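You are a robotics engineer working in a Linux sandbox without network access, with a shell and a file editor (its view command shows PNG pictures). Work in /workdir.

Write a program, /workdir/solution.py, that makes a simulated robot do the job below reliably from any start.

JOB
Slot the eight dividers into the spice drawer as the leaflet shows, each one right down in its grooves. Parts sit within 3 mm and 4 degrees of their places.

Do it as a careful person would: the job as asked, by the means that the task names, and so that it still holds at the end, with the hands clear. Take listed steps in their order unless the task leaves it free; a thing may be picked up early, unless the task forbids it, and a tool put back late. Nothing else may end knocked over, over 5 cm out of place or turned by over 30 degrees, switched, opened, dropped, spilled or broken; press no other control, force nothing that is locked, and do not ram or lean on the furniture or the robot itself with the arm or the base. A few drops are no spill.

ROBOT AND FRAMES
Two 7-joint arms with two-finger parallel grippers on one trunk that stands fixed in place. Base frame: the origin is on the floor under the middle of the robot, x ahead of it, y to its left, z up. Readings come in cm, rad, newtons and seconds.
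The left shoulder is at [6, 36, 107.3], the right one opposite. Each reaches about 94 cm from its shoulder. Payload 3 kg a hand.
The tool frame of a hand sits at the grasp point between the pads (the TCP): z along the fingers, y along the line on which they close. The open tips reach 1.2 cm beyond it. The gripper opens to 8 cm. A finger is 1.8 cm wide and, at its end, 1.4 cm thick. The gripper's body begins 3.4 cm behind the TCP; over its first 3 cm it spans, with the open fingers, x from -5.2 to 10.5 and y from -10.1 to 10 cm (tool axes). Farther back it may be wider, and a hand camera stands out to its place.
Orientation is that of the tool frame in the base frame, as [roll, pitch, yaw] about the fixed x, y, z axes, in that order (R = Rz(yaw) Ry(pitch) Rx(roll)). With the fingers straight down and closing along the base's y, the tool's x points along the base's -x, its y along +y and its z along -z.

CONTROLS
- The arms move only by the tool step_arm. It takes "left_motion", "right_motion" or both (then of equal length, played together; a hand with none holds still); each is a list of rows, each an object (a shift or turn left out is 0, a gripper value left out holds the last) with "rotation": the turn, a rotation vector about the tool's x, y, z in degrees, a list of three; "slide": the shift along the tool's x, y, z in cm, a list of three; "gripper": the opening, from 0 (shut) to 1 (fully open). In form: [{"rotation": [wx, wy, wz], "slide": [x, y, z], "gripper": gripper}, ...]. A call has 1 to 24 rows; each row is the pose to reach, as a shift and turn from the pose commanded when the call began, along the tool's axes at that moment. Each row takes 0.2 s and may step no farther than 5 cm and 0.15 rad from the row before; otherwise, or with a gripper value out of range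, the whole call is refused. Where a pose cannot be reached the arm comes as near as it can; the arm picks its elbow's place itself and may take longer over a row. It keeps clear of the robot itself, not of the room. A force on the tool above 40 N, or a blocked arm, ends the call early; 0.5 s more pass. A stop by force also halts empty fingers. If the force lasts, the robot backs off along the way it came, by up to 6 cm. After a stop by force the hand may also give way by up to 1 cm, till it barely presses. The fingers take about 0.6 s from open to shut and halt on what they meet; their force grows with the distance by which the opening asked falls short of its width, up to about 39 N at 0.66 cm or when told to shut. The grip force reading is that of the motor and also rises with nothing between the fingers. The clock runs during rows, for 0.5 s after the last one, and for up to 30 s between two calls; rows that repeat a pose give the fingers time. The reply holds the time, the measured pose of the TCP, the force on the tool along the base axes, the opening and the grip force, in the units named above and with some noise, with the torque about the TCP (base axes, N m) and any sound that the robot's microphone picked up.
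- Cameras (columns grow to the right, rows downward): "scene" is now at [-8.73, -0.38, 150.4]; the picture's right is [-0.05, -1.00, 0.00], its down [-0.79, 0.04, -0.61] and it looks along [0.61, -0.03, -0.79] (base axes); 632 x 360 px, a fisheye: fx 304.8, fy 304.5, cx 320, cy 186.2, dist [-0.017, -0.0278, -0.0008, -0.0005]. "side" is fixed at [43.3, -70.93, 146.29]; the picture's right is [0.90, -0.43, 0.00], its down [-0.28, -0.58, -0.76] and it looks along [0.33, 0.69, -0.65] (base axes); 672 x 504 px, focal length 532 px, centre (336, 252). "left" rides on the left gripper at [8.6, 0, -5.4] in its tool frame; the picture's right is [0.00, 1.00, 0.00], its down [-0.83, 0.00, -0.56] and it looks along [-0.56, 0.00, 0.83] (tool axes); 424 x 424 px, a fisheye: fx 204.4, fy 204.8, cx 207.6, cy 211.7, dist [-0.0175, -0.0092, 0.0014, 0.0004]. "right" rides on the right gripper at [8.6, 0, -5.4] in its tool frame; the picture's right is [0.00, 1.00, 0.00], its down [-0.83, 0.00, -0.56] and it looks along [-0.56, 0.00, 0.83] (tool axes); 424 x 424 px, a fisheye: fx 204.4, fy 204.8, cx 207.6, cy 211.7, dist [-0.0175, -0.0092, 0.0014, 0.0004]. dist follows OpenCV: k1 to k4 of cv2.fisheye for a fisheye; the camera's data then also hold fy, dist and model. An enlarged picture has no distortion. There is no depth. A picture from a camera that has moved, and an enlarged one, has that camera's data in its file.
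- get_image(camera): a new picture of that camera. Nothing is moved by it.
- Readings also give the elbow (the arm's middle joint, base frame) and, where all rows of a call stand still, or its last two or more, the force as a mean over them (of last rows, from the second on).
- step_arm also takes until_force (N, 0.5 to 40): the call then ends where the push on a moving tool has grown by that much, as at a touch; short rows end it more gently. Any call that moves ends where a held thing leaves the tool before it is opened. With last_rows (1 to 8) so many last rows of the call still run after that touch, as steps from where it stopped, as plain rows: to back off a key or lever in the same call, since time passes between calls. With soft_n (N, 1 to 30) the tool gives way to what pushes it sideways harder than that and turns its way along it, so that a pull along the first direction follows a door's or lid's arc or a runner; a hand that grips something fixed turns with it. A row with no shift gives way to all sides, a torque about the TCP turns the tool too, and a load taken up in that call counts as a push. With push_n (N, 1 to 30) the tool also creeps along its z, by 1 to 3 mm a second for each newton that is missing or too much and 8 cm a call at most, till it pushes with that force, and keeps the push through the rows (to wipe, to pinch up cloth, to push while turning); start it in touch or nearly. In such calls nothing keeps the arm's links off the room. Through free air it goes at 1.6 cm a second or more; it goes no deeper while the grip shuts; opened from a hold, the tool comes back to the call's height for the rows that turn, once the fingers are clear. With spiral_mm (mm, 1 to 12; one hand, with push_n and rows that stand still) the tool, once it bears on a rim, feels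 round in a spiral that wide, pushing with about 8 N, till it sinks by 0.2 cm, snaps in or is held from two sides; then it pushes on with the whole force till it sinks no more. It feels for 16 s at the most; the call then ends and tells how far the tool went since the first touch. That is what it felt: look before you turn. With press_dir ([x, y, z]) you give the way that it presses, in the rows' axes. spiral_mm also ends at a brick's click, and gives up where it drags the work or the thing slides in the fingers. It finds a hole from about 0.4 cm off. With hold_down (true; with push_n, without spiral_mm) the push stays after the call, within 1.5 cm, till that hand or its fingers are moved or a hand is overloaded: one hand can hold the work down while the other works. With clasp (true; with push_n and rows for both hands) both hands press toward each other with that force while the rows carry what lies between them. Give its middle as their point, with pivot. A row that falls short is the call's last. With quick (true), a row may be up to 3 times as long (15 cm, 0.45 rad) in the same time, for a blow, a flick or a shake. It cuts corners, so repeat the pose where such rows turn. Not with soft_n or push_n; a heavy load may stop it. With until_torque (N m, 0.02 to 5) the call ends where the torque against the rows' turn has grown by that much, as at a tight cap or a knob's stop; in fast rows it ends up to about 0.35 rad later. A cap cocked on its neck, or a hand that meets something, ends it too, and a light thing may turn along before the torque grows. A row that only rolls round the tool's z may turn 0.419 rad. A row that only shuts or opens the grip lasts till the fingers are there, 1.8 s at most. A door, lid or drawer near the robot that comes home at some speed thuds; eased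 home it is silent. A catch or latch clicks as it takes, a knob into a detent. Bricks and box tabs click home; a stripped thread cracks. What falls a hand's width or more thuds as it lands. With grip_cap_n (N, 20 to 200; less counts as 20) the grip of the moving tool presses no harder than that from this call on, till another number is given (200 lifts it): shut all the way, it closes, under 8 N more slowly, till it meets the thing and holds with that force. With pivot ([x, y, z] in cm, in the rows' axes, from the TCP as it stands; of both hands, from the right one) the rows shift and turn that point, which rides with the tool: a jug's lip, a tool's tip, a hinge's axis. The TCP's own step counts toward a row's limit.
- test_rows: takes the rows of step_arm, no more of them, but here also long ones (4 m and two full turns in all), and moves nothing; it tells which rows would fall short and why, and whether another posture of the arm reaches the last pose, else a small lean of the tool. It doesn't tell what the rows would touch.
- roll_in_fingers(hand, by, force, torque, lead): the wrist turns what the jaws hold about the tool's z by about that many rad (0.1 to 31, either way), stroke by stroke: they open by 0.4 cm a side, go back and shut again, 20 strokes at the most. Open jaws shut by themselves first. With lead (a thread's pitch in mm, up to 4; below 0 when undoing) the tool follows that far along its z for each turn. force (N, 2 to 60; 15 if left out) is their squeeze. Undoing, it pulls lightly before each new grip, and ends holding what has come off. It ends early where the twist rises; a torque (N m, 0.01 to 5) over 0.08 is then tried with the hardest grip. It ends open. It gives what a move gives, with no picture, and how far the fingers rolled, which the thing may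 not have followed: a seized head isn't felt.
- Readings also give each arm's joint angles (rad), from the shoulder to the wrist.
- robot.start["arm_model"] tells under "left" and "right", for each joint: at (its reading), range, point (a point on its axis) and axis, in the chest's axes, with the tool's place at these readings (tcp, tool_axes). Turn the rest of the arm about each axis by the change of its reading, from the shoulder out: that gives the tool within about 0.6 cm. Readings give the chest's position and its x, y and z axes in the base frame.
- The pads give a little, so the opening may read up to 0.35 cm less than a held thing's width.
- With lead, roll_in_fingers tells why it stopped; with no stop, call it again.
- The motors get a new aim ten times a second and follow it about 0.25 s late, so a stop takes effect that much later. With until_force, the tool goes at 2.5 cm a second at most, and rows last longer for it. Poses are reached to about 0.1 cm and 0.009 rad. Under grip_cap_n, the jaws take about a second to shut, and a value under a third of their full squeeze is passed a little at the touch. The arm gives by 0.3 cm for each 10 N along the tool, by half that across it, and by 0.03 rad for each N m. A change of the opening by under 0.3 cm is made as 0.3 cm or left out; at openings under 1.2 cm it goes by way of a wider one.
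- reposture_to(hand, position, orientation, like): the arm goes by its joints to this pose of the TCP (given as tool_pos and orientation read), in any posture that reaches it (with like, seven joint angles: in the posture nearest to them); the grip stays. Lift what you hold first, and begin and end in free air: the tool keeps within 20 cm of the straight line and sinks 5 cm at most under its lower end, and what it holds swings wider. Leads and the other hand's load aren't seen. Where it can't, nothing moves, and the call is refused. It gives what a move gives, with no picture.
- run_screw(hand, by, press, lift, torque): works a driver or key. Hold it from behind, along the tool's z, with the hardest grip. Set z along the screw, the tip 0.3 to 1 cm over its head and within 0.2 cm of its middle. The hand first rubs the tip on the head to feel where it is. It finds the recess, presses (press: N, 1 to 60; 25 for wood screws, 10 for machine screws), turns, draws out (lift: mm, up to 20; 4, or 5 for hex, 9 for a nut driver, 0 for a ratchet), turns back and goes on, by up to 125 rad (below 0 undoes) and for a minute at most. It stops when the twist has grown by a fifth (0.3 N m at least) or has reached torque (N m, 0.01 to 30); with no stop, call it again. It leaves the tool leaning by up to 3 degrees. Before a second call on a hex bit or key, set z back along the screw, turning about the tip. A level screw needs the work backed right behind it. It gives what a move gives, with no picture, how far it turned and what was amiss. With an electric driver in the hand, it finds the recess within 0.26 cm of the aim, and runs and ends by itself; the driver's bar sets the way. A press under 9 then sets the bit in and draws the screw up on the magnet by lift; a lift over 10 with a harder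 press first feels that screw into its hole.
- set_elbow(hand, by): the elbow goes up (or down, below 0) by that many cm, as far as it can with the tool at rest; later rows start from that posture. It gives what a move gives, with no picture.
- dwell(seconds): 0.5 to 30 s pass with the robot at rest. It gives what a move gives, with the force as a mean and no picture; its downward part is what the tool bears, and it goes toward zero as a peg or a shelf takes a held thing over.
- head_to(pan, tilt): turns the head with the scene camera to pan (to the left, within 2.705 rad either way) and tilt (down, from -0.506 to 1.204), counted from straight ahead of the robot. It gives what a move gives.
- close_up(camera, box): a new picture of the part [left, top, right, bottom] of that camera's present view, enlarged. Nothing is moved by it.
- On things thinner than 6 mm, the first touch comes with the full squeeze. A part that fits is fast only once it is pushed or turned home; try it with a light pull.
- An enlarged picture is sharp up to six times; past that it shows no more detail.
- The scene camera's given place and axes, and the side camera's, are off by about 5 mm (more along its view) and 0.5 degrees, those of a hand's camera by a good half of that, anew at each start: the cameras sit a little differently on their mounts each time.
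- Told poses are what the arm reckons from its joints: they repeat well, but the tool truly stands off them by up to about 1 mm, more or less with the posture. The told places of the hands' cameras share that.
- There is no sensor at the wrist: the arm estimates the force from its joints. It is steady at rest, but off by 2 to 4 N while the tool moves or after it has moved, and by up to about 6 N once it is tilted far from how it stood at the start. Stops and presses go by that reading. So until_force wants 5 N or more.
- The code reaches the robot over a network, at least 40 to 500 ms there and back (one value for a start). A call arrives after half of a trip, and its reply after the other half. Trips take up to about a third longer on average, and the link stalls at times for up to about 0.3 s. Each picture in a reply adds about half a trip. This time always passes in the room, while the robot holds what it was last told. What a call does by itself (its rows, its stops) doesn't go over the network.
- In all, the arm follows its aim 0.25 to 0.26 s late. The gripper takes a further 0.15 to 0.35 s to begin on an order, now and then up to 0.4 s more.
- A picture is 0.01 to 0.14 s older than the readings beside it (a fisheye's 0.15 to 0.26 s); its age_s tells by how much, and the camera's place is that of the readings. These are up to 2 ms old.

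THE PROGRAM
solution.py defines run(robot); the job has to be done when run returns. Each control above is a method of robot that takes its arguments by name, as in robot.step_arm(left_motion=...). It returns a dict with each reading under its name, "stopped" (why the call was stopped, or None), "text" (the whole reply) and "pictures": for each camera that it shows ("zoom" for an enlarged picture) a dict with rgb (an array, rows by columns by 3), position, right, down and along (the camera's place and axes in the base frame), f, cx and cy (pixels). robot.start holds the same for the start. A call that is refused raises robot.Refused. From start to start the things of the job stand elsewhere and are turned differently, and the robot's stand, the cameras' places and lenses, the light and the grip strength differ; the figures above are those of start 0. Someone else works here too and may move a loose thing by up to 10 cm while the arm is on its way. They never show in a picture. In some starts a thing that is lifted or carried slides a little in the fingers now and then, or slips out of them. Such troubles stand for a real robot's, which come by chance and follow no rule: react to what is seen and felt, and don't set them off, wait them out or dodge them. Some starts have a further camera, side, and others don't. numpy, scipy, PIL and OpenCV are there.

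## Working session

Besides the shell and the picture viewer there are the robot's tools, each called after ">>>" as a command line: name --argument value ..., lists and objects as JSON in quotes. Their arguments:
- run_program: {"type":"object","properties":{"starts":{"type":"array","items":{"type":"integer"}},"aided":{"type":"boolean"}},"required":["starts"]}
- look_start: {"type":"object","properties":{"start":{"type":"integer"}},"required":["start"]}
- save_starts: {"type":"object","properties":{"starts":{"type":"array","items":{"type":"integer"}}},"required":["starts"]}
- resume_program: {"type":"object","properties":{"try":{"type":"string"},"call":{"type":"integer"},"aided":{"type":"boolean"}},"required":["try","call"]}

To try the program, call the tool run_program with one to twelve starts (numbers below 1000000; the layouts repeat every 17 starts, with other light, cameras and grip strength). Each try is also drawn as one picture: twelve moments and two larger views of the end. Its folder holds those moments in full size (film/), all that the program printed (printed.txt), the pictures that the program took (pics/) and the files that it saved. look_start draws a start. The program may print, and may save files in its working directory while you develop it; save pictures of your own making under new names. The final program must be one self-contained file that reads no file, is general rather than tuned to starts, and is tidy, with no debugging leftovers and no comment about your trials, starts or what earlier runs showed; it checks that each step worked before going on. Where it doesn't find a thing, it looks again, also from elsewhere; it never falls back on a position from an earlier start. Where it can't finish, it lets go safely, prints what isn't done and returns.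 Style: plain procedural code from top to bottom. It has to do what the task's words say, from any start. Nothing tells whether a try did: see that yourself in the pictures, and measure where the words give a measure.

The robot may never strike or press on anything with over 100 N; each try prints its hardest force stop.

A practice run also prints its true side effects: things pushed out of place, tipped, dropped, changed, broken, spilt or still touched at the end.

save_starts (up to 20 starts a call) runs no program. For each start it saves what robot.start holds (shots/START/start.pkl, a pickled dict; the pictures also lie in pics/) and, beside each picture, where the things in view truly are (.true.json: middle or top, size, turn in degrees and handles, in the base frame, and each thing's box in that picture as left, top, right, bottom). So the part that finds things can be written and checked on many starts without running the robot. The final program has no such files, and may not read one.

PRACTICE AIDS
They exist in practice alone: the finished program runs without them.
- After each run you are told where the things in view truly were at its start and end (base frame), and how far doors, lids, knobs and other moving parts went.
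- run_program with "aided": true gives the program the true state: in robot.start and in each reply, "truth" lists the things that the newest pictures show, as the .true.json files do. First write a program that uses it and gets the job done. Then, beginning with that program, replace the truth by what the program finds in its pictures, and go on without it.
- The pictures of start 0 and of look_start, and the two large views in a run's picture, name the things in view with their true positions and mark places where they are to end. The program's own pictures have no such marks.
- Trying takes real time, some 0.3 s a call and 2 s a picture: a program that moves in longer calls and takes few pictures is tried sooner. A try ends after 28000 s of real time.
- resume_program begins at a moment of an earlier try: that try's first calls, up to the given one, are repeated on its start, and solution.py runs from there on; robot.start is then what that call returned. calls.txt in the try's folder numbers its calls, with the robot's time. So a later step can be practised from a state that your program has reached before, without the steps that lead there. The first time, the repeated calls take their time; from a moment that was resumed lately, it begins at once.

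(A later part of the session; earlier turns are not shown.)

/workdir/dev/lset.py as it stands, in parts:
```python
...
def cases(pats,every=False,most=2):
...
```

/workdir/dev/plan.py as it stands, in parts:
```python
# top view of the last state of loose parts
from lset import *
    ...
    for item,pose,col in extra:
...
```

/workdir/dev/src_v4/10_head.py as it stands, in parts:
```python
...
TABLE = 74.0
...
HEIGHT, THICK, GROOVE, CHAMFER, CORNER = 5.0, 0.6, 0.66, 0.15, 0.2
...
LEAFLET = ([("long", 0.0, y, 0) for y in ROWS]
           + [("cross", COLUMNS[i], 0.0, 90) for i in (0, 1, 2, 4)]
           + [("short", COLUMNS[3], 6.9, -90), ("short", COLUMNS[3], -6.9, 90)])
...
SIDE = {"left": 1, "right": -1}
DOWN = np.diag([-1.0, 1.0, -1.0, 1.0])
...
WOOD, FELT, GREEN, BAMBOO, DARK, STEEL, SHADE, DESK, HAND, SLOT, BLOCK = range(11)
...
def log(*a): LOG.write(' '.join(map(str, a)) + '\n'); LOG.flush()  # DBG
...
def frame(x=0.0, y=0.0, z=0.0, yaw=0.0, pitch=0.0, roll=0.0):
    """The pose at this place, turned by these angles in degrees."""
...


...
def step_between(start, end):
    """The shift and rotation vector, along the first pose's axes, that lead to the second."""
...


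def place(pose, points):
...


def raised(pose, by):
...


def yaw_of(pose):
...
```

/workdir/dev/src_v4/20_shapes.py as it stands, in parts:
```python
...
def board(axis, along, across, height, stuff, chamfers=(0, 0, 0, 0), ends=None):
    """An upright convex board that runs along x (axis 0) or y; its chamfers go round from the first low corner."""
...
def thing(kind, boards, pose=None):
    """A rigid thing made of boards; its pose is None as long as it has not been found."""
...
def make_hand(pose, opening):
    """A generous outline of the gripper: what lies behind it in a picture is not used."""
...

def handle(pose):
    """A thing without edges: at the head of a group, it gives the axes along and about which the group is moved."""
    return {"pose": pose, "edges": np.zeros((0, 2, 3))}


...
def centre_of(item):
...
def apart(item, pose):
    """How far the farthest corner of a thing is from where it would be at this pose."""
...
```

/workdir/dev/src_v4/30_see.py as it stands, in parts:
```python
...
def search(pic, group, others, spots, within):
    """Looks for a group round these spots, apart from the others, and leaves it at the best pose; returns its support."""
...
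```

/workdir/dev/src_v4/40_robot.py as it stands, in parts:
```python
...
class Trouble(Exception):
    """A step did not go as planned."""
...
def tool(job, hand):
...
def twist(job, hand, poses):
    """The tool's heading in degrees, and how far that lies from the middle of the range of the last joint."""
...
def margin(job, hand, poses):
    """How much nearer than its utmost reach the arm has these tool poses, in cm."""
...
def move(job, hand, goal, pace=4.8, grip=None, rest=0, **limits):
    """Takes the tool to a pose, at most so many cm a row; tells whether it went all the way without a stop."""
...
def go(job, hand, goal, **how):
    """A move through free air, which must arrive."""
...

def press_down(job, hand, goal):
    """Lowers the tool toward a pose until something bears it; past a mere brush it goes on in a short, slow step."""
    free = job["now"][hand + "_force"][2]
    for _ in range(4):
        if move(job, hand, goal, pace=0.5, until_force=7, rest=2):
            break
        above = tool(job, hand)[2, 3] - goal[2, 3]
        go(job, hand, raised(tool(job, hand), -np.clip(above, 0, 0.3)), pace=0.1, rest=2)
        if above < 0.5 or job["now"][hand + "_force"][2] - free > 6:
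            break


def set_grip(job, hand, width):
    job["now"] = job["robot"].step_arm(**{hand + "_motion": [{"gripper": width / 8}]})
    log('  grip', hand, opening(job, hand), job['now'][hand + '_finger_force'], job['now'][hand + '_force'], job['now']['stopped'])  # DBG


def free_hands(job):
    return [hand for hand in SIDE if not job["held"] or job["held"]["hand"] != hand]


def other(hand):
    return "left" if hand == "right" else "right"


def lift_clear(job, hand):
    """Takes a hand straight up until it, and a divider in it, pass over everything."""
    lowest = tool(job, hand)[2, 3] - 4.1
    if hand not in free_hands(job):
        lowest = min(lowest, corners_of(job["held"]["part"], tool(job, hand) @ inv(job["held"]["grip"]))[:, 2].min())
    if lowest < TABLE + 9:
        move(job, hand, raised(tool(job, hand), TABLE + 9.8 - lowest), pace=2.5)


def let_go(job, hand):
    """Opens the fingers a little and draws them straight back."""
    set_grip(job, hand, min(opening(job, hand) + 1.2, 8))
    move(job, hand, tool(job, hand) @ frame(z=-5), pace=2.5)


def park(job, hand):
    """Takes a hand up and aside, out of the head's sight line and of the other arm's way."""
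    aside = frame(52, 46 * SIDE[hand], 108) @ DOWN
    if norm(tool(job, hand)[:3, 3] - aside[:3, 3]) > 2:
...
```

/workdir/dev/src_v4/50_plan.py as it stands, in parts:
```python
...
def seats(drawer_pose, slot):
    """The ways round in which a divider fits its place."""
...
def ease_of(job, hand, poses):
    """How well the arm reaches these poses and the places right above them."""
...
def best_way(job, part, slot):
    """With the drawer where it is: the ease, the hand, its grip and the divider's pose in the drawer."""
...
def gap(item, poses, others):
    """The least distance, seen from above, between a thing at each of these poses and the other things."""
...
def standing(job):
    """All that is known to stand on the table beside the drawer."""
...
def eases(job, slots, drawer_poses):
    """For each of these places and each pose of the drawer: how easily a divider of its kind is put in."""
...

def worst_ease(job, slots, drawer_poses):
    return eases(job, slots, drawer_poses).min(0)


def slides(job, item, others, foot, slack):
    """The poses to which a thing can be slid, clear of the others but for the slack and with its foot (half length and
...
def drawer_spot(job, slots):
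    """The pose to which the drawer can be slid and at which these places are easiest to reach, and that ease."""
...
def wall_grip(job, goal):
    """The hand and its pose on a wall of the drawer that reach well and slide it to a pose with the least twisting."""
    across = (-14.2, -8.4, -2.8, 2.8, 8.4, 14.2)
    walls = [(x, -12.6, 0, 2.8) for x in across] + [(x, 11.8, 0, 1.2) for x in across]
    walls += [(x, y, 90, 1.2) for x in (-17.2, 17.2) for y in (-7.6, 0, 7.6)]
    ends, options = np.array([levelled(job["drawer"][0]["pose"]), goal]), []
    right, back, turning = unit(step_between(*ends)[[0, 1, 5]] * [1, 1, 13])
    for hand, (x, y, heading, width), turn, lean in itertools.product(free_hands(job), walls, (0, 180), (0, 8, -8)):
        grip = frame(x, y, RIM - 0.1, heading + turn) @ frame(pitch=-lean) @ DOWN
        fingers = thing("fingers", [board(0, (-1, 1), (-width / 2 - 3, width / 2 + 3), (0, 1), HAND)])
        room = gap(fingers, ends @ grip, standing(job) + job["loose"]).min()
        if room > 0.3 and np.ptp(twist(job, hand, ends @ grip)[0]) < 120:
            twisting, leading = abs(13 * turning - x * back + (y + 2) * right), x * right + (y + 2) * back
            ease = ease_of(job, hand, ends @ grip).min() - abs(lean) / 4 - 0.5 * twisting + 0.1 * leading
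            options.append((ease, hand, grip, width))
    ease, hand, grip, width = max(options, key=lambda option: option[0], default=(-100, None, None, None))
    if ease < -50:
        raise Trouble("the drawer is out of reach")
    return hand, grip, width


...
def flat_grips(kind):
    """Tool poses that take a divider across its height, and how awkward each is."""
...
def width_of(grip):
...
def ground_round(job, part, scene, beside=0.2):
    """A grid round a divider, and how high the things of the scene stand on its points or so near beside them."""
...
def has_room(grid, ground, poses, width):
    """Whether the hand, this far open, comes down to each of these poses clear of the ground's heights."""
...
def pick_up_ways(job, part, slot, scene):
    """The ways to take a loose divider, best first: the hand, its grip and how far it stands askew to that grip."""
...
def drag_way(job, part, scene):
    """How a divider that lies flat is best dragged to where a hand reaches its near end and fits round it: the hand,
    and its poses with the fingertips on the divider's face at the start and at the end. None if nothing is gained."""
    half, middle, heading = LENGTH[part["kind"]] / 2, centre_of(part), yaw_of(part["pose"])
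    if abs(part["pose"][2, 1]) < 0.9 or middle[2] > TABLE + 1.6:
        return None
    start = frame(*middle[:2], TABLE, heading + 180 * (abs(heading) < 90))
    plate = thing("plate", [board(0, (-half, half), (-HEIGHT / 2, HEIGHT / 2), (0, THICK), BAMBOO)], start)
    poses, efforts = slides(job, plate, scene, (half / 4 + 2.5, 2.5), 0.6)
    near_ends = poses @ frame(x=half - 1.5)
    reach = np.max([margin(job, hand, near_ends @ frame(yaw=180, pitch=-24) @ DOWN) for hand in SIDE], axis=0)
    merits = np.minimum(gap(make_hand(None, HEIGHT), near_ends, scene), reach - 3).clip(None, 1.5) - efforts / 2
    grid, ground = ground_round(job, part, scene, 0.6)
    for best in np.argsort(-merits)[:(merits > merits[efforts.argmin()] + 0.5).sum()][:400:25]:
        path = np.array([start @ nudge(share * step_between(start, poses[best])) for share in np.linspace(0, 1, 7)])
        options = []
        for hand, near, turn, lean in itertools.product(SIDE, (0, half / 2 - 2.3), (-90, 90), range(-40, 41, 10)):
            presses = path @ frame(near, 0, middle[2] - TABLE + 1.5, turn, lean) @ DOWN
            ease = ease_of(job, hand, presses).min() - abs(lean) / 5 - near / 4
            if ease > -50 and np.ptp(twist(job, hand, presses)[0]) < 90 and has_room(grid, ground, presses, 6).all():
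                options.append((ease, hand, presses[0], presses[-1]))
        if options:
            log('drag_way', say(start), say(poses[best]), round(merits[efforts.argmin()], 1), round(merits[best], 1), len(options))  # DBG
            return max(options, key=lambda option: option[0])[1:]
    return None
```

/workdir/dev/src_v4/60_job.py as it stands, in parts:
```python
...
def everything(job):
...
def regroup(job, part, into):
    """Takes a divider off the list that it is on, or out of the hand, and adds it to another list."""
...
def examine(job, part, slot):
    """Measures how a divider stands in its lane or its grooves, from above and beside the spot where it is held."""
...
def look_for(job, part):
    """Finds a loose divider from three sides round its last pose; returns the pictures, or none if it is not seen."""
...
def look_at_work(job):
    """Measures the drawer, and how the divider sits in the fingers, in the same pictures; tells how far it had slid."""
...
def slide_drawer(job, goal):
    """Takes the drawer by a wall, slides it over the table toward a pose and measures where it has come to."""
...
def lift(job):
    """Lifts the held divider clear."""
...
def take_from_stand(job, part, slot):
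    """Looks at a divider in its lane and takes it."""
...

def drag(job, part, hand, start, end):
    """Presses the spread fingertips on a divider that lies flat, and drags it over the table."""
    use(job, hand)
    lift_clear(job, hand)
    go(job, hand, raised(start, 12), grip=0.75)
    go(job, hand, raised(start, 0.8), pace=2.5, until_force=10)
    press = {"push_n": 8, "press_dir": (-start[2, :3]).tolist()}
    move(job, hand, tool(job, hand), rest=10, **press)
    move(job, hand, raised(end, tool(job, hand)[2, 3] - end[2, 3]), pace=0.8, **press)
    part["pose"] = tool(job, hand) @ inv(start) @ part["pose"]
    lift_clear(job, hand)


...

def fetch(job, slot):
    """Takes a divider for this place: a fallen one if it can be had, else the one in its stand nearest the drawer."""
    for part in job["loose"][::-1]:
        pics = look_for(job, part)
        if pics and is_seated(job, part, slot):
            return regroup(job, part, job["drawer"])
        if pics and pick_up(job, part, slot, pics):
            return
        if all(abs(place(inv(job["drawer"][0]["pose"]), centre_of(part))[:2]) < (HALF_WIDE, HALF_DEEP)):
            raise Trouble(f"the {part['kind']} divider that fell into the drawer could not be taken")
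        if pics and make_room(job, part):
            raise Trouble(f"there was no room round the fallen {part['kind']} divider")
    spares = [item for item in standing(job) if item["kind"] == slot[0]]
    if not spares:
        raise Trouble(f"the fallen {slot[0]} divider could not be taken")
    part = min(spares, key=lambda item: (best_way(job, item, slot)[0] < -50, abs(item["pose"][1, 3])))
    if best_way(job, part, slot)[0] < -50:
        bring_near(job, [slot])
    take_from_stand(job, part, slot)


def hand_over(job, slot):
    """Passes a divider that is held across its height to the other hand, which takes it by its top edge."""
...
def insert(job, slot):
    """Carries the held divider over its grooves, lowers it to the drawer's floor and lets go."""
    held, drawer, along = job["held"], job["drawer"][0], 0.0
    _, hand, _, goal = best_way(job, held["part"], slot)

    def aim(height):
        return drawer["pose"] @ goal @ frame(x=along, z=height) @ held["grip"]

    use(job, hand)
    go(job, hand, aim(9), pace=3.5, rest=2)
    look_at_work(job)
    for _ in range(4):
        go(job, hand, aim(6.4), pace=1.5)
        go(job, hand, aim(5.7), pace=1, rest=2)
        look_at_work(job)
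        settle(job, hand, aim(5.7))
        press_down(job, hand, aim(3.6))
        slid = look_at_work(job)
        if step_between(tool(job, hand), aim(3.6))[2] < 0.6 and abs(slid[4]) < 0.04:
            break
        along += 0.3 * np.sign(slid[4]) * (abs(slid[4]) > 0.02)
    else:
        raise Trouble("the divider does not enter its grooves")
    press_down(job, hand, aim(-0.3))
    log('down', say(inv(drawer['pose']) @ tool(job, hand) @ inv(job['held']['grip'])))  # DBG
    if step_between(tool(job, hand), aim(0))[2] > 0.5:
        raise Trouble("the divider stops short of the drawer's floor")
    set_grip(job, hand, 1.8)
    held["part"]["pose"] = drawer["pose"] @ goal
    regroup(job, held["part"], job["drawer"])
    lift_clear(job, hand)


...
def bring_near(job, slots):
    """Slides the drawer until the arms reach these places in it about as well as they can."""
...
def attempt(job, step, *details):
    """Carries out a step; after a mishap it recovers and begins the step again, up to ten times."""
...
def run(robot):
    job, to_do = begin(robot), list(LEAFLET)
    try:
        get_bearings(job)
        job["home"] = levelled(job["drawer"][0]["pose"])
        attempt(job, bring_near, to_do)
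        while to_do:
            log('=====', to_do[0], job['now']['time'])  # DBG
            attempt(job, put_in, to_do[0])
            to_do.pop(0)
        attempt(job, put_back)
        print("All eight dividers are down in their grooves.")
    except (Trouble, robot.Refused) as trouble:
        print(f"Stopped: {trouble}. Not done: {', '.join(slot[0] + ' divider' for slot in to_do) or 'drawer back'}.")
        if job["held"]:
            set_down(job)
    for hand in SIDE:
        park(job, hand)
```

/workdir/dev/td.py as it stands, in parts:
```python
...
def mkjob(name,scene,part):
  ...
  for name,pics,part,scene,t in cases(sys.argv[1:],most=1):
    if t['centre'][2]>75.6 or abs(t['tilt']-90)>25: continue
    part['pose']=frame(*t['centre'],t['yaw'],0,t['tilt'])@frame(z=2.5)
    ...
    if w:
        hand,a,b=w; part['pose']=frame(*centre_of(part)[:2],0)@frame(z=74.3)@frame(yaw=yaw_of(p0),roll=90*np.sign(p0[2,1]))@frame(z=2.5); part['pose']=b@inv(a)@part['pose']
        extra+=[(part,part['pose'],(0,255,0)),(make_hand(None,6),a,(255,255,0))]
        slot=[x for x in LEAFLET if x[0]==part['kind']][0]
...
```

```bash
cd /workdir && python3 - <<'EOF'
import re
def sub(f, a, b):
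    s=open(f).read(); assert s.count(a)==1,(f,a,s.count(a)); open(f,'w').write(s.replace(a,b))
R,P,J='src/40_robot.py','src/50_plan.py','src/60_job.py'
sub(R,'''def press_down(job, hand, goal):
    """Lowers the tool toward a pose until something bears it; past a mere brush it goes on in a short, slow step."""''','''def press_down(job, hand, goal, force):
    """Lowers the tool toward a pose until it meets this force; past a mere brush it goes on in a short, slow step."""''')
sub(R,'pace=0.5, until_force=7, rest=2','pace=0.5, until_force=force, rest=2')
sub(R,'- free > 6:','- free > force - 1:')
sub(P,'''    """How a divider that lies flat is best dragged to where a hand reaches its near end and fits round it: the hand,
    and its poses with the fingertips on the divider's face at the start and at the end. None if nothing is gained."""''','''    """How a lying divider is best dragged to where a hand reaches its near end and fits round it: the hand, its
    opening, and its poses with the fingertips on the divider's face at start and end. None if nothing is gained."""''')
sub(P,'if abs(part["pose"][2, 1]) < 0.9 or middle[2] > TABLE + 1.6:','if abs(part["pose"][2, 1]) < 0.7 or middle[2] > TABLE + 2.2:')
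sub(P,'''        for hand, near, turn, lean in itertools.product(SIDE, (0, half / 2 - 2.3), (-90, 90), range(-40, 41, 10)):
            presses = path @ frame(near, 0, middle[2] - TABLE + 1.5, turn, lean) @ DOWN
            ease = ease_of(job, hand, presses).min() - abs(lean) / 5 - near / 4
            if ease > -50 and np.ptp(twist(job, hand, presses)[0]) < 90 and has_room(grid, ground, presses, 6).all():
                options.append((ease, hand, presses[0], presses[-1]))
''','''        for hand, (near, width, turn), way, lean in itertools.product(SIDE, holds, (0, 180), range(-40, 41, 10)):
            presses = path @ frame(near, 0, middle[2] - TABLE + 1.5, turn + way, lean) @ DOWN
            ease = ease_of(job, hand, presses).min() - abs(lean) / 5 - near / 4 + width / 2
            if ease > -50 and np.ptp(twist(job, hand, presses)[0]) < 90:
                if has_room(grid, ground, presses, width).all():
                    options.append((ease, hand, width, presses[0], presses[-1]))
''')
sub(P,'''    grid, ground = ground_round(job, part, scene, 0.6)
''','''    grid, ground = ground_round(job, part, scene, 0.6)
    holds = (0, 6, 90), (half / 2 - 2.3, 6, 90), (half / 2, 1.5, 0)
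''')
sub(J,'''def drag(job, part, hand, start, end):
    """Presses the spread fingertips on a divider that lies flat, and drags it over the table."""''','''def drag(job, part, hand, width, start, end):
    """Presses the spread fingertips on a lying divider, and drags it over the table."""''')
sub(J,'''    go(job, hand, raised(start, 12), grip=0.75)
    go(job, hand, raised(start, 0.8), pace=2.5, until_force=10)''','''    go(job, hand, raised(start, 12), grip=width / 8)
    move(job, hand, raised(start, 1.2), pace=2.5, until_force=8)''')
sub(J,'''def fetch(job, slot):
    """Takes a divider for this place: a fallen one if it can be had, else the one in its stand nearest the drawer."""
    for part in job["loose"][::-1]:
        pics = look_for(job, part)
        if pics and is_seated(job, part, slot):''','''def fetch(job, slots):
    """Takes a divider for these places: a fallen one if it can be had, else the one in its stand nearest the drawer."""
    slot = slots[0]
    for part in job["loose"][::-1]:
        pics = look_for(job, part)
        if pics and seated_in(job, part, slots):''')
sub(J,'''    if best_way(job, part, slot)[0] < -50:
        bring_near(job, [slot])
    take_from_stand(job, part, slot)
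''','''    take_from_stand(job, part, within_reach(job, part, slots))
''')
sub(J,'press_down(job, hand, aim(3.6))','press_down(job, hand, aim(3.6), 7)')
sub(J,'press_down(job, hand, aim(-0.3))','press_down(job, hand, aim(-0.3), 12)')
sub(J,'''    if step_between(tool(job, hand), aim(0))[2] > 0.5:
        raise''','''    above = tool(job, hand)[2, 3] - aim(0)[2, 3]
    if above > 2 or above > 0.5 and abs(look_at_work(job)[4]) > 0.04:
        raise''')
sub(J,'''    """Carries the held divider over its grooves, lowers it to the drawer's floor and lets go."""''','''    """Carries the held divider over its grooves, lowers it and lets go. One that binds deep in its grooves is let go
    there, to find its own way to the drawer's floor."""''')
sub(J,'''    for _ in range(4):
        goal, best = drawer_spot(job, slots)
        if worst_ease(job, slots, job["drawer"][0]["pose"][None])[0] >= max(min(best - 2, 3), -20):
            return
        slide_drawer(job, goal)
    if worst_ease(job, slots, job["drawer"][0]["pose"][None])[0] < -50:
        raise Trouble("the drawer could not be brought into reach")


def put_in(job, slot):
    """Gets a divider into its place, from whatever state an earlier attempt has left, and checks it there."""
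    if not job["held"] and not is_seated(job, job["drawer"][-1], slot):
        fetch(job, slot)
    if job["held"]:
        lift(job)
        if width_of(job["held"]["grip"]) == HEIGHT:
            hand_over(job, slot)
        if best_way(job, job["held"]["part"], slot)[0] < -50:
            bring_near(job, [slot])
        insert(job, slot)
    part = job["drawer"][-1]
    examine(job, part, slot)
    if not is_seated(job, part, slot):
        regroup(job, part, job["loose"])
        raise Trouble(f"a {part['kind']} divider is not right down in its grooves")


def is_seated(job, part, slot):
    off = min(apart(part, pose) for pose in seats(job["drawer"][0]["pose"], slot))
    if off < 3: log('seated', round(off, 2))  # DBG
    return off < 0.3
''','''    for _ in range(4):
        goal, best = drawer_spot(job, slots)
        if eases(job, slots, job["drawer"][0]["pose"][None]).min() >= min(best - 2, 3):
            return
        slide_drawer(job, goal)


def within_reach(job, part, slots):
    """The first of these places to which an arm can take a divider, after sliding the drawer if need be."""
    if all(best_way(job, part, slot)[0] < -50 for slot in slots):
        bring_near(job, slots[:1])
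    for slot in slots:
        if best_way(job, part, slot)[0] > -50:
            return slot
    raise Trouble("the drawer could not be brought into reach")


def seated_in(job, part, slots):
    """That one of these places in which a divider stands right down, or None."""
    for slot in slots:
        off = min(apart(part, pose) for pose in seats(job["drawer"][0]["pose"], slot))
        if off < 3: log('seated', round(off, 2))  # DBG
        if off < 0.3:
            return slot
    return None


def put_in(job, slots):
    """Gets a divider into one of these places, from whatever state an earlier attempt has left, and checks it there.
    Returns the place."""
    if not job["held"] and not seated_in(job, job["drawer"][-1], slots):
        fetch(job, slots)
    if job["held"]:
        lift(job)
        if width_of(job["held"]["grip"]) == HEIGHT:
            hand_over(job, slots[0])
        insert(job, within_reach(job, job["held"]["part"], slots))
    part = job["drawer"][-1]
    examine(job, part, seated_in(job, part, slots))
    slot = seated_in(job, part, slots)
    if not slot:
        regroup(job, part, job["loose"])
        raise Trouble(f"a {part['kind']} divider is not right down in its grooves")
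    return slot
''')
sub(J,'''            attempt(job, put_in, to_do[0])
            to_do.pop(0)
''','''            to_do.remove(attempt(job, put_in, [slot for slot in to_do if slot[0] == to_do[0][0]]))
''')
sub(P,'''def worst_ease(job, slots, drawer_poses):
    return eases(job, slots, drawer_poses).min(0)


''','')
sub('dev/td.py','hand,a,b=w','hand,wd,a,b=w')
sub('dev/td.py',"if t['centre'][2]>75.6 or abs(t['tilt']-90)>25: continue","if t['centre'][2]>76.2 or abs(t['tilt']-90)>45: continue")
sub('dev/td.py',"make_hand(None,6)","make_hand(None,wd)")
EOF
grep -n "is_seated\|worst_ease" src/*.py; export OMP_NUM_THREADS=1; python3 dev/td.py 023_start11 023_start12 023_start4 023_start9 022_start0 2>&1 | tail -30
```

```text
022_start0/n074 [69.9, -18.0, 74.8] 104 right lean 0 ways 86 2.6s
022_start0/n077 [66.2, -20.3, 74.3] 90 right lean 0 ways 87 2.3s
022_start0/n095 [72.1, -18.5, 74.8] 104 right lean 0 ways 94 2.4s
022_start0/n098 [63.3, -22.3, 74.8] 102  0.4s
022_start0/n126 [90.0, 11.9, 74.3] 90  0.6s
023_start11/n056 [67.7, -18.6, 74.3] 90 right lean 10 ways 40 1.7s
023_start11/n127 [71.3, -27.9, 74.3] 90 right lean 0 ways 28 1.6s
023_start11/n130 [60.8, -28.0, 74.3] 90  0.4s
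023_start11/n152 [85.6, 22.5, 74.3] 90 left lean 0 ways 0 0.8s
023_start12/n095 [89.8, 28.8, 74.3] 90  0.7s
023_start4/n040 [80.5, 23.9, 75.6] 126 left lean 10 ways 177 3.9s
023_start9/n078 [74.4, -16.0, 74.3] 90 right lean 10 ways 76 2.6s
023_start9/n119 [79.1, 31.0, 74.3] 90 left lean 0 ways 0 1.0s
023_start9/n122 [65.1, 32.1, 74.3] 90 left lean 0 ways 2 1.1s
023_start9/n125 [63.1, 34.1, 74.3] 90 left lean 0 ways 3 1.1s
```

```bash
cd /workdir && python3 - <<'EOF'
def sub(f, a, b):
    s=open(f).read(); assert s.count(a)==1,(f,a,s.count(a)); open(f,'w').write(s.replace(a,b))
R,P,J='src/40_robot.py','src/50_plan.py','src/60_job.py'
sub(P,'''    reach = np.max([margin(job, hand, near_ends @ frame(yaw=180, pitch=-24) @ DOWN) for hand in SIDE], axis=0)
    merits = np.minimum(gap(make_hand(None, HEIGHT), near_ends, scene), reach - 3).clip(None, 1.5) - efforts / 2
''','''    reach = np.max([margin(job, hand, near_ends @ frame(yaw=180, pitch=-12) @ DOWN) for hand in SIDE], axis=0)
    palm_room = gap(make_hand(None, HEIGHT), near_ends, [item for item in scene if item["kind"] != "stand"])
    finger_room = gap(make_fingers(HEIGHT), near_ends, scene)
    merits = np.min([reach - 1, palm_room, finger_room], axis=0).clip(None, 1.5) - efforts / 2
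''')
sub(P,'''        fingers = thing("fingers", [board(0, (-1, 1), (-width / 2 - 3, width / 2 + 3), (0, 1), HAND)])
        room = gap(fingers, ends @ grip, standing(job) + job["loose"]).min()
''','''        room = gap(make_fingers(width), ends @ grip, standing(job) + job["loose"]).min()
''')
sub('src/20_shapes.py','''def handle(pose):''','''def make_fingers(width):
    """The room that the fingers need to open round a thing of this width."""
    return thing("fingers", [board(0, (-1, 1), (-width / 2 - 3, width / 2 + 3), (0, 1), HAND)])


def handle(pose):''')
EOF
export OMP_NUM_THREADS=1; python3 dev/td.py 023_start11 023_start12 023_start4 023_start9 022_start0 2>&1 | tail -30
```

```text
022_start0/n074 [69.9, -18.0, 74.8] 104 right lean 0 ways 88 2.5s
022_start0/n077 [66.2, -20.3, 74.3] 90 right lean 0 ways 94 2.4s
022_start0/n095 [72.1, -18.5, 74.8] 104 right lean 0 ways 34 1.5s
022_start0/n098 [63.3, -22.3, 74.8] 102  0.4s
022_start0/n126 [90.0, 11.9, 74.3] 90  0.6s
023_start11/n056 [67.7, -18.6, 74.3] 90 right lean 10 ways 40 1.8s
023_start11/n127 [71.3, -27.9, 74.3] 90 right lean 0 ways 20 1.4s
023_start11/n130 [60.8, -28.0, 74.3] 90  0.5s
023_start11/n152 [85.6, 22.5, 74.3] 90 left lean 0 ways 0 0.8s
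023_start12/n095 [89.8, 28.8, 74.3] 90  0.5s
023_start4/n040 [80.5, 23.9, 75.6] 126 left lean 10 ways 177 3.7s
023_start9/n078 [74.4, -16.0, 74.3] 90 right lean 10 ways 76 2.1s
023_start9/n119 [79.1, 31.0, 74.3] 90 left lean 0 ways 0 1.0s
023_start9/n122 [65.1, 32.1, 74.3] 90 left lean 0 ways 0 1.1s
023_start9/n125 [63.1, 34.1, 74.3] 90 left lean 0 ways 3 0.9s
```

View /workdir/view/a.png

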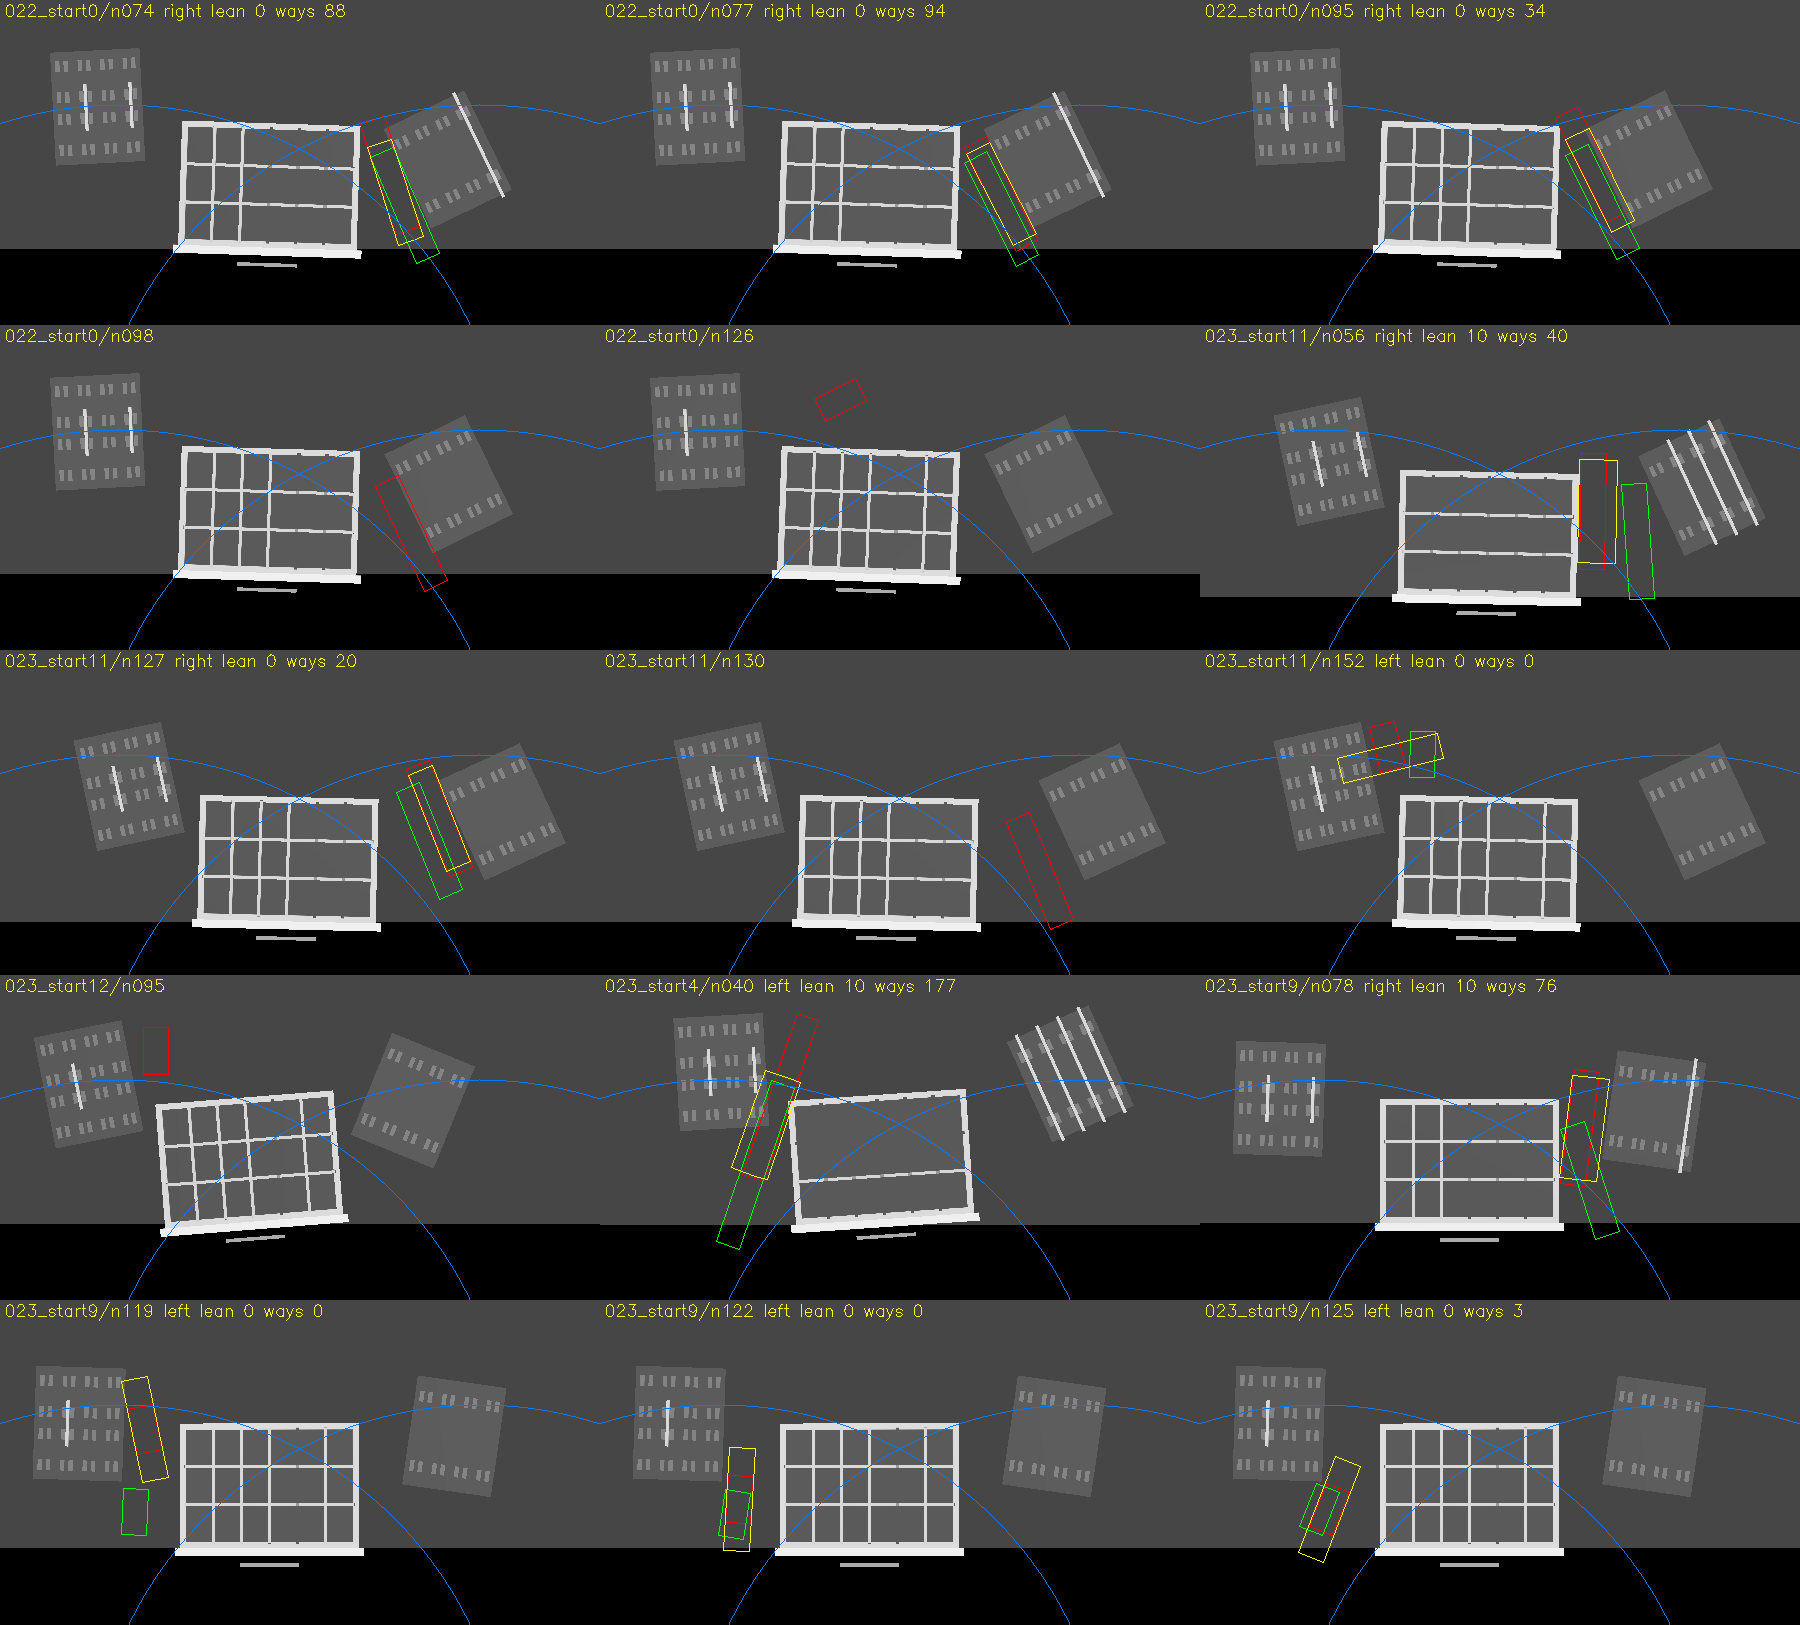

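```bash
cd /workdir && cat > dev/td2.py <<'EOF'
from td import *
for name,pics,part,scene,t in cases(sys.argv[1:],most=1):
    if t['centre'][2]>76.2 or abs(t['tilt']-90)>45 or part['kind']!='short': continue
    part['pose']=frame(*t['centre'],t['yaw'],0,t['tilt'])@frame(z=2.5)
    job=mkjob(name,scene,part)
    for k in range(4):
        grid,ground=ground_round(job,part,scene); poses,costs=flat_grips('short')
        room=has_room(grid,ground,part['pose']@poses,6.6)
        e=np.max([ease_of(job,h,part['pose']@poses) for h in SIDE],0)
        ways=pick_up_ways(job,part,LEAFLET[6],everything(job))
        print(name,k,centre_of(part).round(1),round(yaw_of(part['pose'])),'room',room.sum(),'reach',(e>-50).sum(),'both',(room&(e>-50)).sum(),'ways',len(ways))
        if ways: break
        w=drag_way(job,part,scene)
        if not w: break
        part['pose']=w[3]@inv(w[2])@part['pose']
EOF
export OMP_NUM_THREADS=1; python3 dev/td2.py 023 022 019 018 2>&1 | tail -40
```

```text
019_start7/n146 0 [81.6 32.3 74.8] -9 room 0 reach 237 both 0 ways 0
019_start7/n175 0 [81.6 32.3 74.8] -9 room 2 reach 237 both 2 ways 0
019_start7/n175 1 [68.1 33.3 74.8] -9 room 2 reach 363 both 2 ways 4
019_start8/n126 0 [76.2 28.1 74.3] -2 room 0 reach 294 both 0 ways 0
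019_start8/n151 0 [76.2 28.1 74.3] -2 room 0 reach 294 both 0 ways 0
019_start8/n151 1 [83.7 30.1 74.3] 3 room 0 reach 211 both 0 ways 0
022_start0/n126 0 [90.  11.9 74.3] 117 room 14 reach 16 both 0 ways 0
022_start13/n154 0 [70.2 25.4 74.8] 16 room 0 reach 355 both 0 ways 0
022_start13/n162 0 [70.7 25.  74.7] 16 room 0 reach 351 both 0 ways 0
022_start13/n162 1 [84.2 24.  74.7] 16 room 0 reach 183 both 0 ways 4
022_start13/n165 0 [72.6 23.9 74.3] 16 room 0 reach 315 both 0 ways 0
022_start13/n165 1 [83.1 23.9 74.3] 16 room 28 reach 203 both 16 ways 4
022_start13/n168 0 [77.9 21.3 74.3] 16 room 14 reach 249 both 10 ways 2
022_start2/n116 0 [64.6 30.9 74.3] 5 room 0 reach 381 both 0 ways 0
022_start2/n116 1 [61.6 31.9 74.3] 0 room 0 reach 413 both 0 ways 0
022_start2/n116 2 [57.1 34.9 74.3] -30 room 4 reach 229 both 2 ways 2
022_start2/n119 0 [62.9 31.5 74.3] -3 room 0 reach 401 both 0 ways 0
022_start2/n119 1 [82.4 31.5 74.3] 2 room 0 reach 235 both 0 ways 0
022_start2/n119 2 [83.9 30.5 74.3] 27 room 2 reach 203 both 2 ways 0
022_start2/n122 0 [59.  33.3 74.3] -20 room 0 reach 421 both 0 ways 0
022_start2/n122 1 [56.  39.3 74.3] -20 room 28 reach 232 both 14 ways 5
022_start2/n125 0 [58.1 34.4 74.3] -30 room 2 reach 224 both 1 ways 1
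022_start7/n145 0 [78.5 31.  74.8] -25 room 0 reach 129 both 0 ways 0
022_start7/n145 1 [84.5 31.  74.8] 0 room 0 reach 203 both 0 ways 0
023_start10/n144 0 [69.6 31.3 76. ] 58 room 0 reach 403 both 0 ways 9
023_start11/n152 0 [85.6 22.5 74.3] -166 room 0 reach 181 both 0 ways 0
023_start11/n152 1 [84.1 15.5 74.3] 179 room 14 reach 183 both 1 ways 0
023_start12/n095 0 [89.8 28.8 74.3] 180 room 17 reach 141 both 0 ways 0
023_start9/n119 0 [79.1 31.  74.3] 12 room 0 reach 249 both 0 ways 0
023_start9/n119 1 [62.6 33.  74.3] -3 room 0 reach 405 both 0 ways 0
023_start9/n119 2 [62.6 37.  74.3] -3 room 28 reach 405 both 28 ways 10
023_start9/n122 0 [65.1 32.1 74.3] -3 room 0 reach 377 both 0 ways 0
023_start9/n122 1 [62.1 33.1 74.3] -8 room 0 reach 411 both 0 ways 0
023_start9/n122 2 [62.1 37.1 74.3] -8 room 28 reach 411 both 28 ways 10
023_start9/n125 0 [63.1 34.1 74.3] -21 room 14 reach 281 both 7 ways 2
```

```bash
cd /workdir && cat > dev/slips.py <<'EOF'
import sys,glob,re
n=0;runs=0
for f in sorted(sum([glob.glob(f'/workdir/runs/{a}*/log.txt') for a in sys.argv[1:]],[])):
    L=open(f).read().replace('np.float64','').split('\n'); kind='';out=[]; runs+=1; lifts=0
    for i,l in enumerate(L):
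        if l.startswith('====='): kind=l.split("'")[1]
        if l.startswith('  grip') and 0.4<float(l.split()[2])<0.8 or l.startswith('  grip') and 4.7<float(l.split()[2])<5.1: lifts+=1; g=i
        if 'left the tool' in l or 'left the too' in l:
            if any('DROPPED' in x for x in L[i:i+3]): continue
            m=re.search(r'\((\S+) (\S+) (\S+) \|.*err \[([^\]]*)\].*row (\d+)',l)
            nxt=next((x for x in L[i:i+60] if x.startswith('loose')),'')
            t=re.search(r'\[\(\[([^\]]*)\], (\S+), (\d+)',nxt)
            out.append('%s mv%d row%s err%.0f -> %s'%(kind,i-g,m[5],sum(float(x)**2 for x in m[4].split()[:3])**.5,(t[1],t[3]) if t else nxt[6:45]))
    n+=lifts
    if out: print(f.split('/')[-2],lifts,*out,sep=' | ')
print(runs,n)
EOF
python3 dev/slips.py 00 01 02
```

```text
009_start22 | 9 | short mv1 row6 err0 -> 
010_start24 | 7 | cross mv1 row5 err2 -> 
010_start28 | 4 | cross mv1 row5 err1 -> 
010_start33 | 3 | long mv1 row5 err1 -> 
013_start24 | 11 | cross mv1 row6 err0 ->  | cross mv1 row6 err0 -> 
013_start28 | 2 | long mv3 row9 err21 -> 
013_start29 | 2 | long mv3 row17 err4 -> 
016_start3 | 9 | cross mv1 row5 err1 -> ('73.8, -29.0, 77.4', '0') | cross mv1 row6 err0 -> ('72.8, -29.0, 78.5', '9')
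017_start3 | 13 | cross mv1 row3 err0 -> ('67.4, 4.5, 82.4', '1')
018_start0 | 9 | cross mv1 row6 err0 -> ('74.6, -36.3, 77.4', '0')
018_start7 | 5 | cross mv2 row9 err30 -> ('78.3, -17.0, 74.3', '90')
018_start8 | 8 | long mv1 row4 err3 -> ('65.4, 17.9, 79.0', '97')
018_start9 | 16 | long mv1 row5 err2 -> ('80.0, 50.8, 77.4', '0') | cross mv1 row5 err1 -> ('78.2, -24.1, 77.4', '0') | cross mv1 row6 err0 -> ('74.9, -23.7, 77.4', '0')
019_start13 | 20 | cross mv1 row6 err0 -> ('78.7, -26.7, 77.4', '0')
019_start2 | 15 | cross mv2 row8 err6 -> ('76.7, -12.7, 74.7', '102')
019_start7 | 35 | long mv1 row4 err3 -> ('79.8, 41.3, 77.4', '0') | cross mv1 row5 err1 -> ('82.8, -26.2, 77.4', '0') | short mv1 row5 err2 -> ('79.9, 36.8, 77.4', '0')
019_start8 | 27 | cross mv1 row5 err1 -> ('76.3, -27.5, 77.4', '0') | short mv1 row6 err0 -> ('75.8, 45.4, 77.4', '0')
022_start0 | 14 | cross mv1 row5 err2 -> ('73.8, -31.7, 77.4', '0')
022_start13 | 23 | cross mv2 row8 err4 -> ('72.5, -9.4, 80.3', '90') | cross mv1 row7 err1 -> ('61.5, -24.2, 74.3', '90')
022_start2 | 11 | cross mv2 row7 err38 -> ('76.1, -17.6, 77.4', '0') | short mv1 row8 err0 -> ('63.1, 3.4, 77.3', '0')
022_start3 | 15 | short mv1 row5 err2 -> ('75.5, 34.7, 77.4', '0')
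022_start7 | 23 | long mv1 row5 err2 -> ('80.0, 50.3, 77.4', '0') | short mv1 row5 err1 -> ('79.7, 36.8, 77.4', '0')
022_start8 | 22 | long mv1 row4 err3 -> ('76.0, 49.9, 77.4', '0')
023_start10 | 21 | cross mv1 row4 err3 -> ('81.3, -18.8, 76.5', '0') | cross mv1 row5 err2 -> ('83.5, -29.5, 77.4', '0')
023_start9 | 22 | long mv1 row5 err2 -> ('79.7, 41.8, 77.4', '0') | long mv1 row4 err3 -> ('79.7, 41.8, 77.4', '0') | cross mv1 row7 err0 -> ('72.3, -29.0, 76.8', '90') | short mv1 row6 err0 -> ('82.9, 45.0, 77.0', '89')
85 845
```

```bash
cd /workdir && python3 - <<'EOF'
def sub(f, a, b):
    s=open(f).read(); assert s.count(a)==1,(f,a,s.count(a)); open(f,'w').write(s.replace(a,b))
R,P,J='src/40_robot.py','src/50_plan.py','src/60_job.py'
sub(P,'''    palm_room = gap(make_hand(None, HEIGHT), near_ends, [item for item in scene if item["kind"] != "stand"])
    finger_room = gap(make_fingers(HEIGHT), near_ends, scene)
    merits = np.min([reach - 1, palm_room, finger_room], axis=0).clip(None, 1.5) - efforts / 2
''','''    tall = [item for item in scene if item["kind"] != "stand"]
    rooms = [gap(patch(-1, 1, 5.5), near_ends, scene), gap(patch(-2.6, 2.6, 10.3), near_ends, tall),
             gap(patch(0, 10.5, 2), near_ends, tall)]
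    merits = np.min(rooms + [reach - 1], axis=0).clip(None, 1.5) - efforts / 2
''')
sub(P,'gap(make_fingers(width), ends @ grip','gap(patch(-1, 1, width / 2 + 3), ends @ grip')
sub(P,'''    plate = thing("plate", [board(0, (-half, half), (-HEIGHT / 2, HEIGHT / 2), (0, THICK), BAMBOO)], start)
    poses, efforts = slides(job, plate, scene, (half / 4 + 2.5, 2.5), 0.6)
''','''    poses, efforts = slides(job, patch(-half, half, HEIGHT / 2, start), scene, (half / 4 + 2.5, 2.5), 0.6)
''')
sub('src/20_shapes.py','''def make_fingers(width):
    """The room that the fingers need to open round a thing of this width."""
    return thing("fingers", [board(0, (-1, 1), (-width / 2 - 3, width / 2 + 3), (0, 1), HAND)])
''','''def patch(first, last, half, pose=None):
    """A rectangle of ground that something takes up: from first to last along x, and so far to either side."""
    return thing("patch", [board(0, (first, last), (-half, half), (0, 1), DESK)], pose)
''')
s=open('src/30_see.py').read(); print([l for l in s.split('\n') if 'patch' in l or 'lattice' in l or 'gap' in l])
EOF
export OMP_NUM_THREADS=1; python3 dev/td2.py 023 022 019 018 2>&1 | tail -40
```

```text
['    gap = np.minimum(hits[0][0], hits[1][0]) - distance', '    keep = abs(gap) < 0.05', '    grid, patch = (plan_grid(*(centre + np.array([[-size], [size]])).T, z, cell) for size in (half + within, half))', '    rays, found = unit(patch.reshape(-1, 3) - eye), []', '        model = cv2.GaussianBlur(tone_of(stuff, normal).reshape(patch.shape).astype(np.float32), (0, 0), 1.0)', '        mask = cv2.dilate((stuff != DESK).reshape(patch.shape[:2]).astype(np.float32), np.ones((7, 7)))', '        found.append((score, frame(*(middle + grid[row, col, :2] - patch[0, 0, :2]), TABLE, yaw)))', '    lattice = np.array([[x, 0, z] for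 x in np.linspace(-half, half, 12) for z in (-2.2, 0, 2.2)])', '    points = centres[:, None] + lattice @ turns.transpose(0, 2, 1)']
019_start7/n146 0 [81.6 32.3 74.8] -9 room 0 reach 237 both 0 ways 0
019_start7/n175 0 [81.6 32.3 74.8] -9 room 2 reach 237 both 2 ways 0
019_start7/n175 1 [68.1 33.3 74.8] -9 room 2 reach 363 both 2 ways 4
019_start8/n126 0 [76.2 28.1 74.3] -2 room 0 reach 294 both 0 ways 0
019_start8/n151 0 [76.2 28.1 74.3] -2 room 0 reach 294 both 0 ways 0
019_start8/n151 1 [83.7 30.1 74.3] 3 room 0 reach 211 both 0 ways 0
022_start0/n126 0 [90.  11.9 74.3] 117 room 14 reach 16 both 0 ways 0
022_start13/n154 0 [70.2 25.4 74.8] 16 room 0 reach 355 both 0 ways 0
022_start13/n162 0 [70.7 25.  74.7] 16 room 0 reach 351 both 0 ways 0
022_start13/n162 1 [84.2 24.  74.7] 16 room 0 reach 183 both 0 ways 4
022_start13/n165 0 [72.6 23.9 74.3] 16 room 0 reach 315 both 0 ways 0
022_start13/n165 1 [83.1 23.9 74.3] 16 room 28 reach 203 both 16 ways 4
022_start13/n168 0 [77.9 21.3 74.3] 16 room 14 reach 249 both 10 ways 2
022_start2/n116 0 [64.6 30.9 74.3] 5 room 0 reach 381 both 0 ways 0
022_start2/n116 1 [61.6 31.9 74.3] 0 room 0 reach 413 both 0 ways 0
022_start2/n116 2 [57.1 34.9 74.3] -30 room 4 reach 229 both 2 ways 2
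022_start2/n119 0 [62.9 31.5 74.3] -3 room 0 reach 401 both 0 ways 0
022_start2/n119 1 [82.4 31.5 74.3] 2 room 0 reach 235 both 0 ways 0
022_start2/n122 0 [59.  33.3 74.3] -20 room 0 reach 421 both 0 ways 0
022_start2/n122 1 [56.  39.3 74.3] -20 room 28 reach 232 both 14 ways 5
022_start2/n125 0 [58.1 34.4 74.3] -30 room 2 reach 224 both 1 ways 1
022_start7/n145 0 [78.5 31.  74.8] -25 room 0 reach 129 both 0 ways 0
022_start7/n145 1 [83.  31.  74.8] 0 room 0 reach 219 both 0 ways 0
023_start10/n144 0 [69.6 31.3 76. ] 58 room 0 reach 403 both 0 ways 9
023_start11/n152 0 [85.6 22.5 74.3] -166 room 0 reach 181 both 0 ways 0
023_start11/n152 1 [85.6 20.5 74.3] 169 room 22 reach 177 both 6 ways 2
023_start12/n095 0 [89.8 28.8 74.3] 180 room 17 reach 141 both 0 ways 0
023_start9/n119 0 [79.1 31.  74.3] 12 room 0 reach 249 both 0 ways 0
023_start9/n119 1 [85.1 29.  74.3] 2 room 20 reach 187 both 6 ways 0
023_start9/n122 0 [65.1 32.1 74.3] -3 room 0 reach 377 both 0 ways 0
023_start9/n122 1 [63.6 33.1 74.3] -33 room 12 reach 202 both 6 ways 2
023_start9/n125 0 [63.1 34.1 74.3] -21 room 14 reach 281 both 7 ways 2
```

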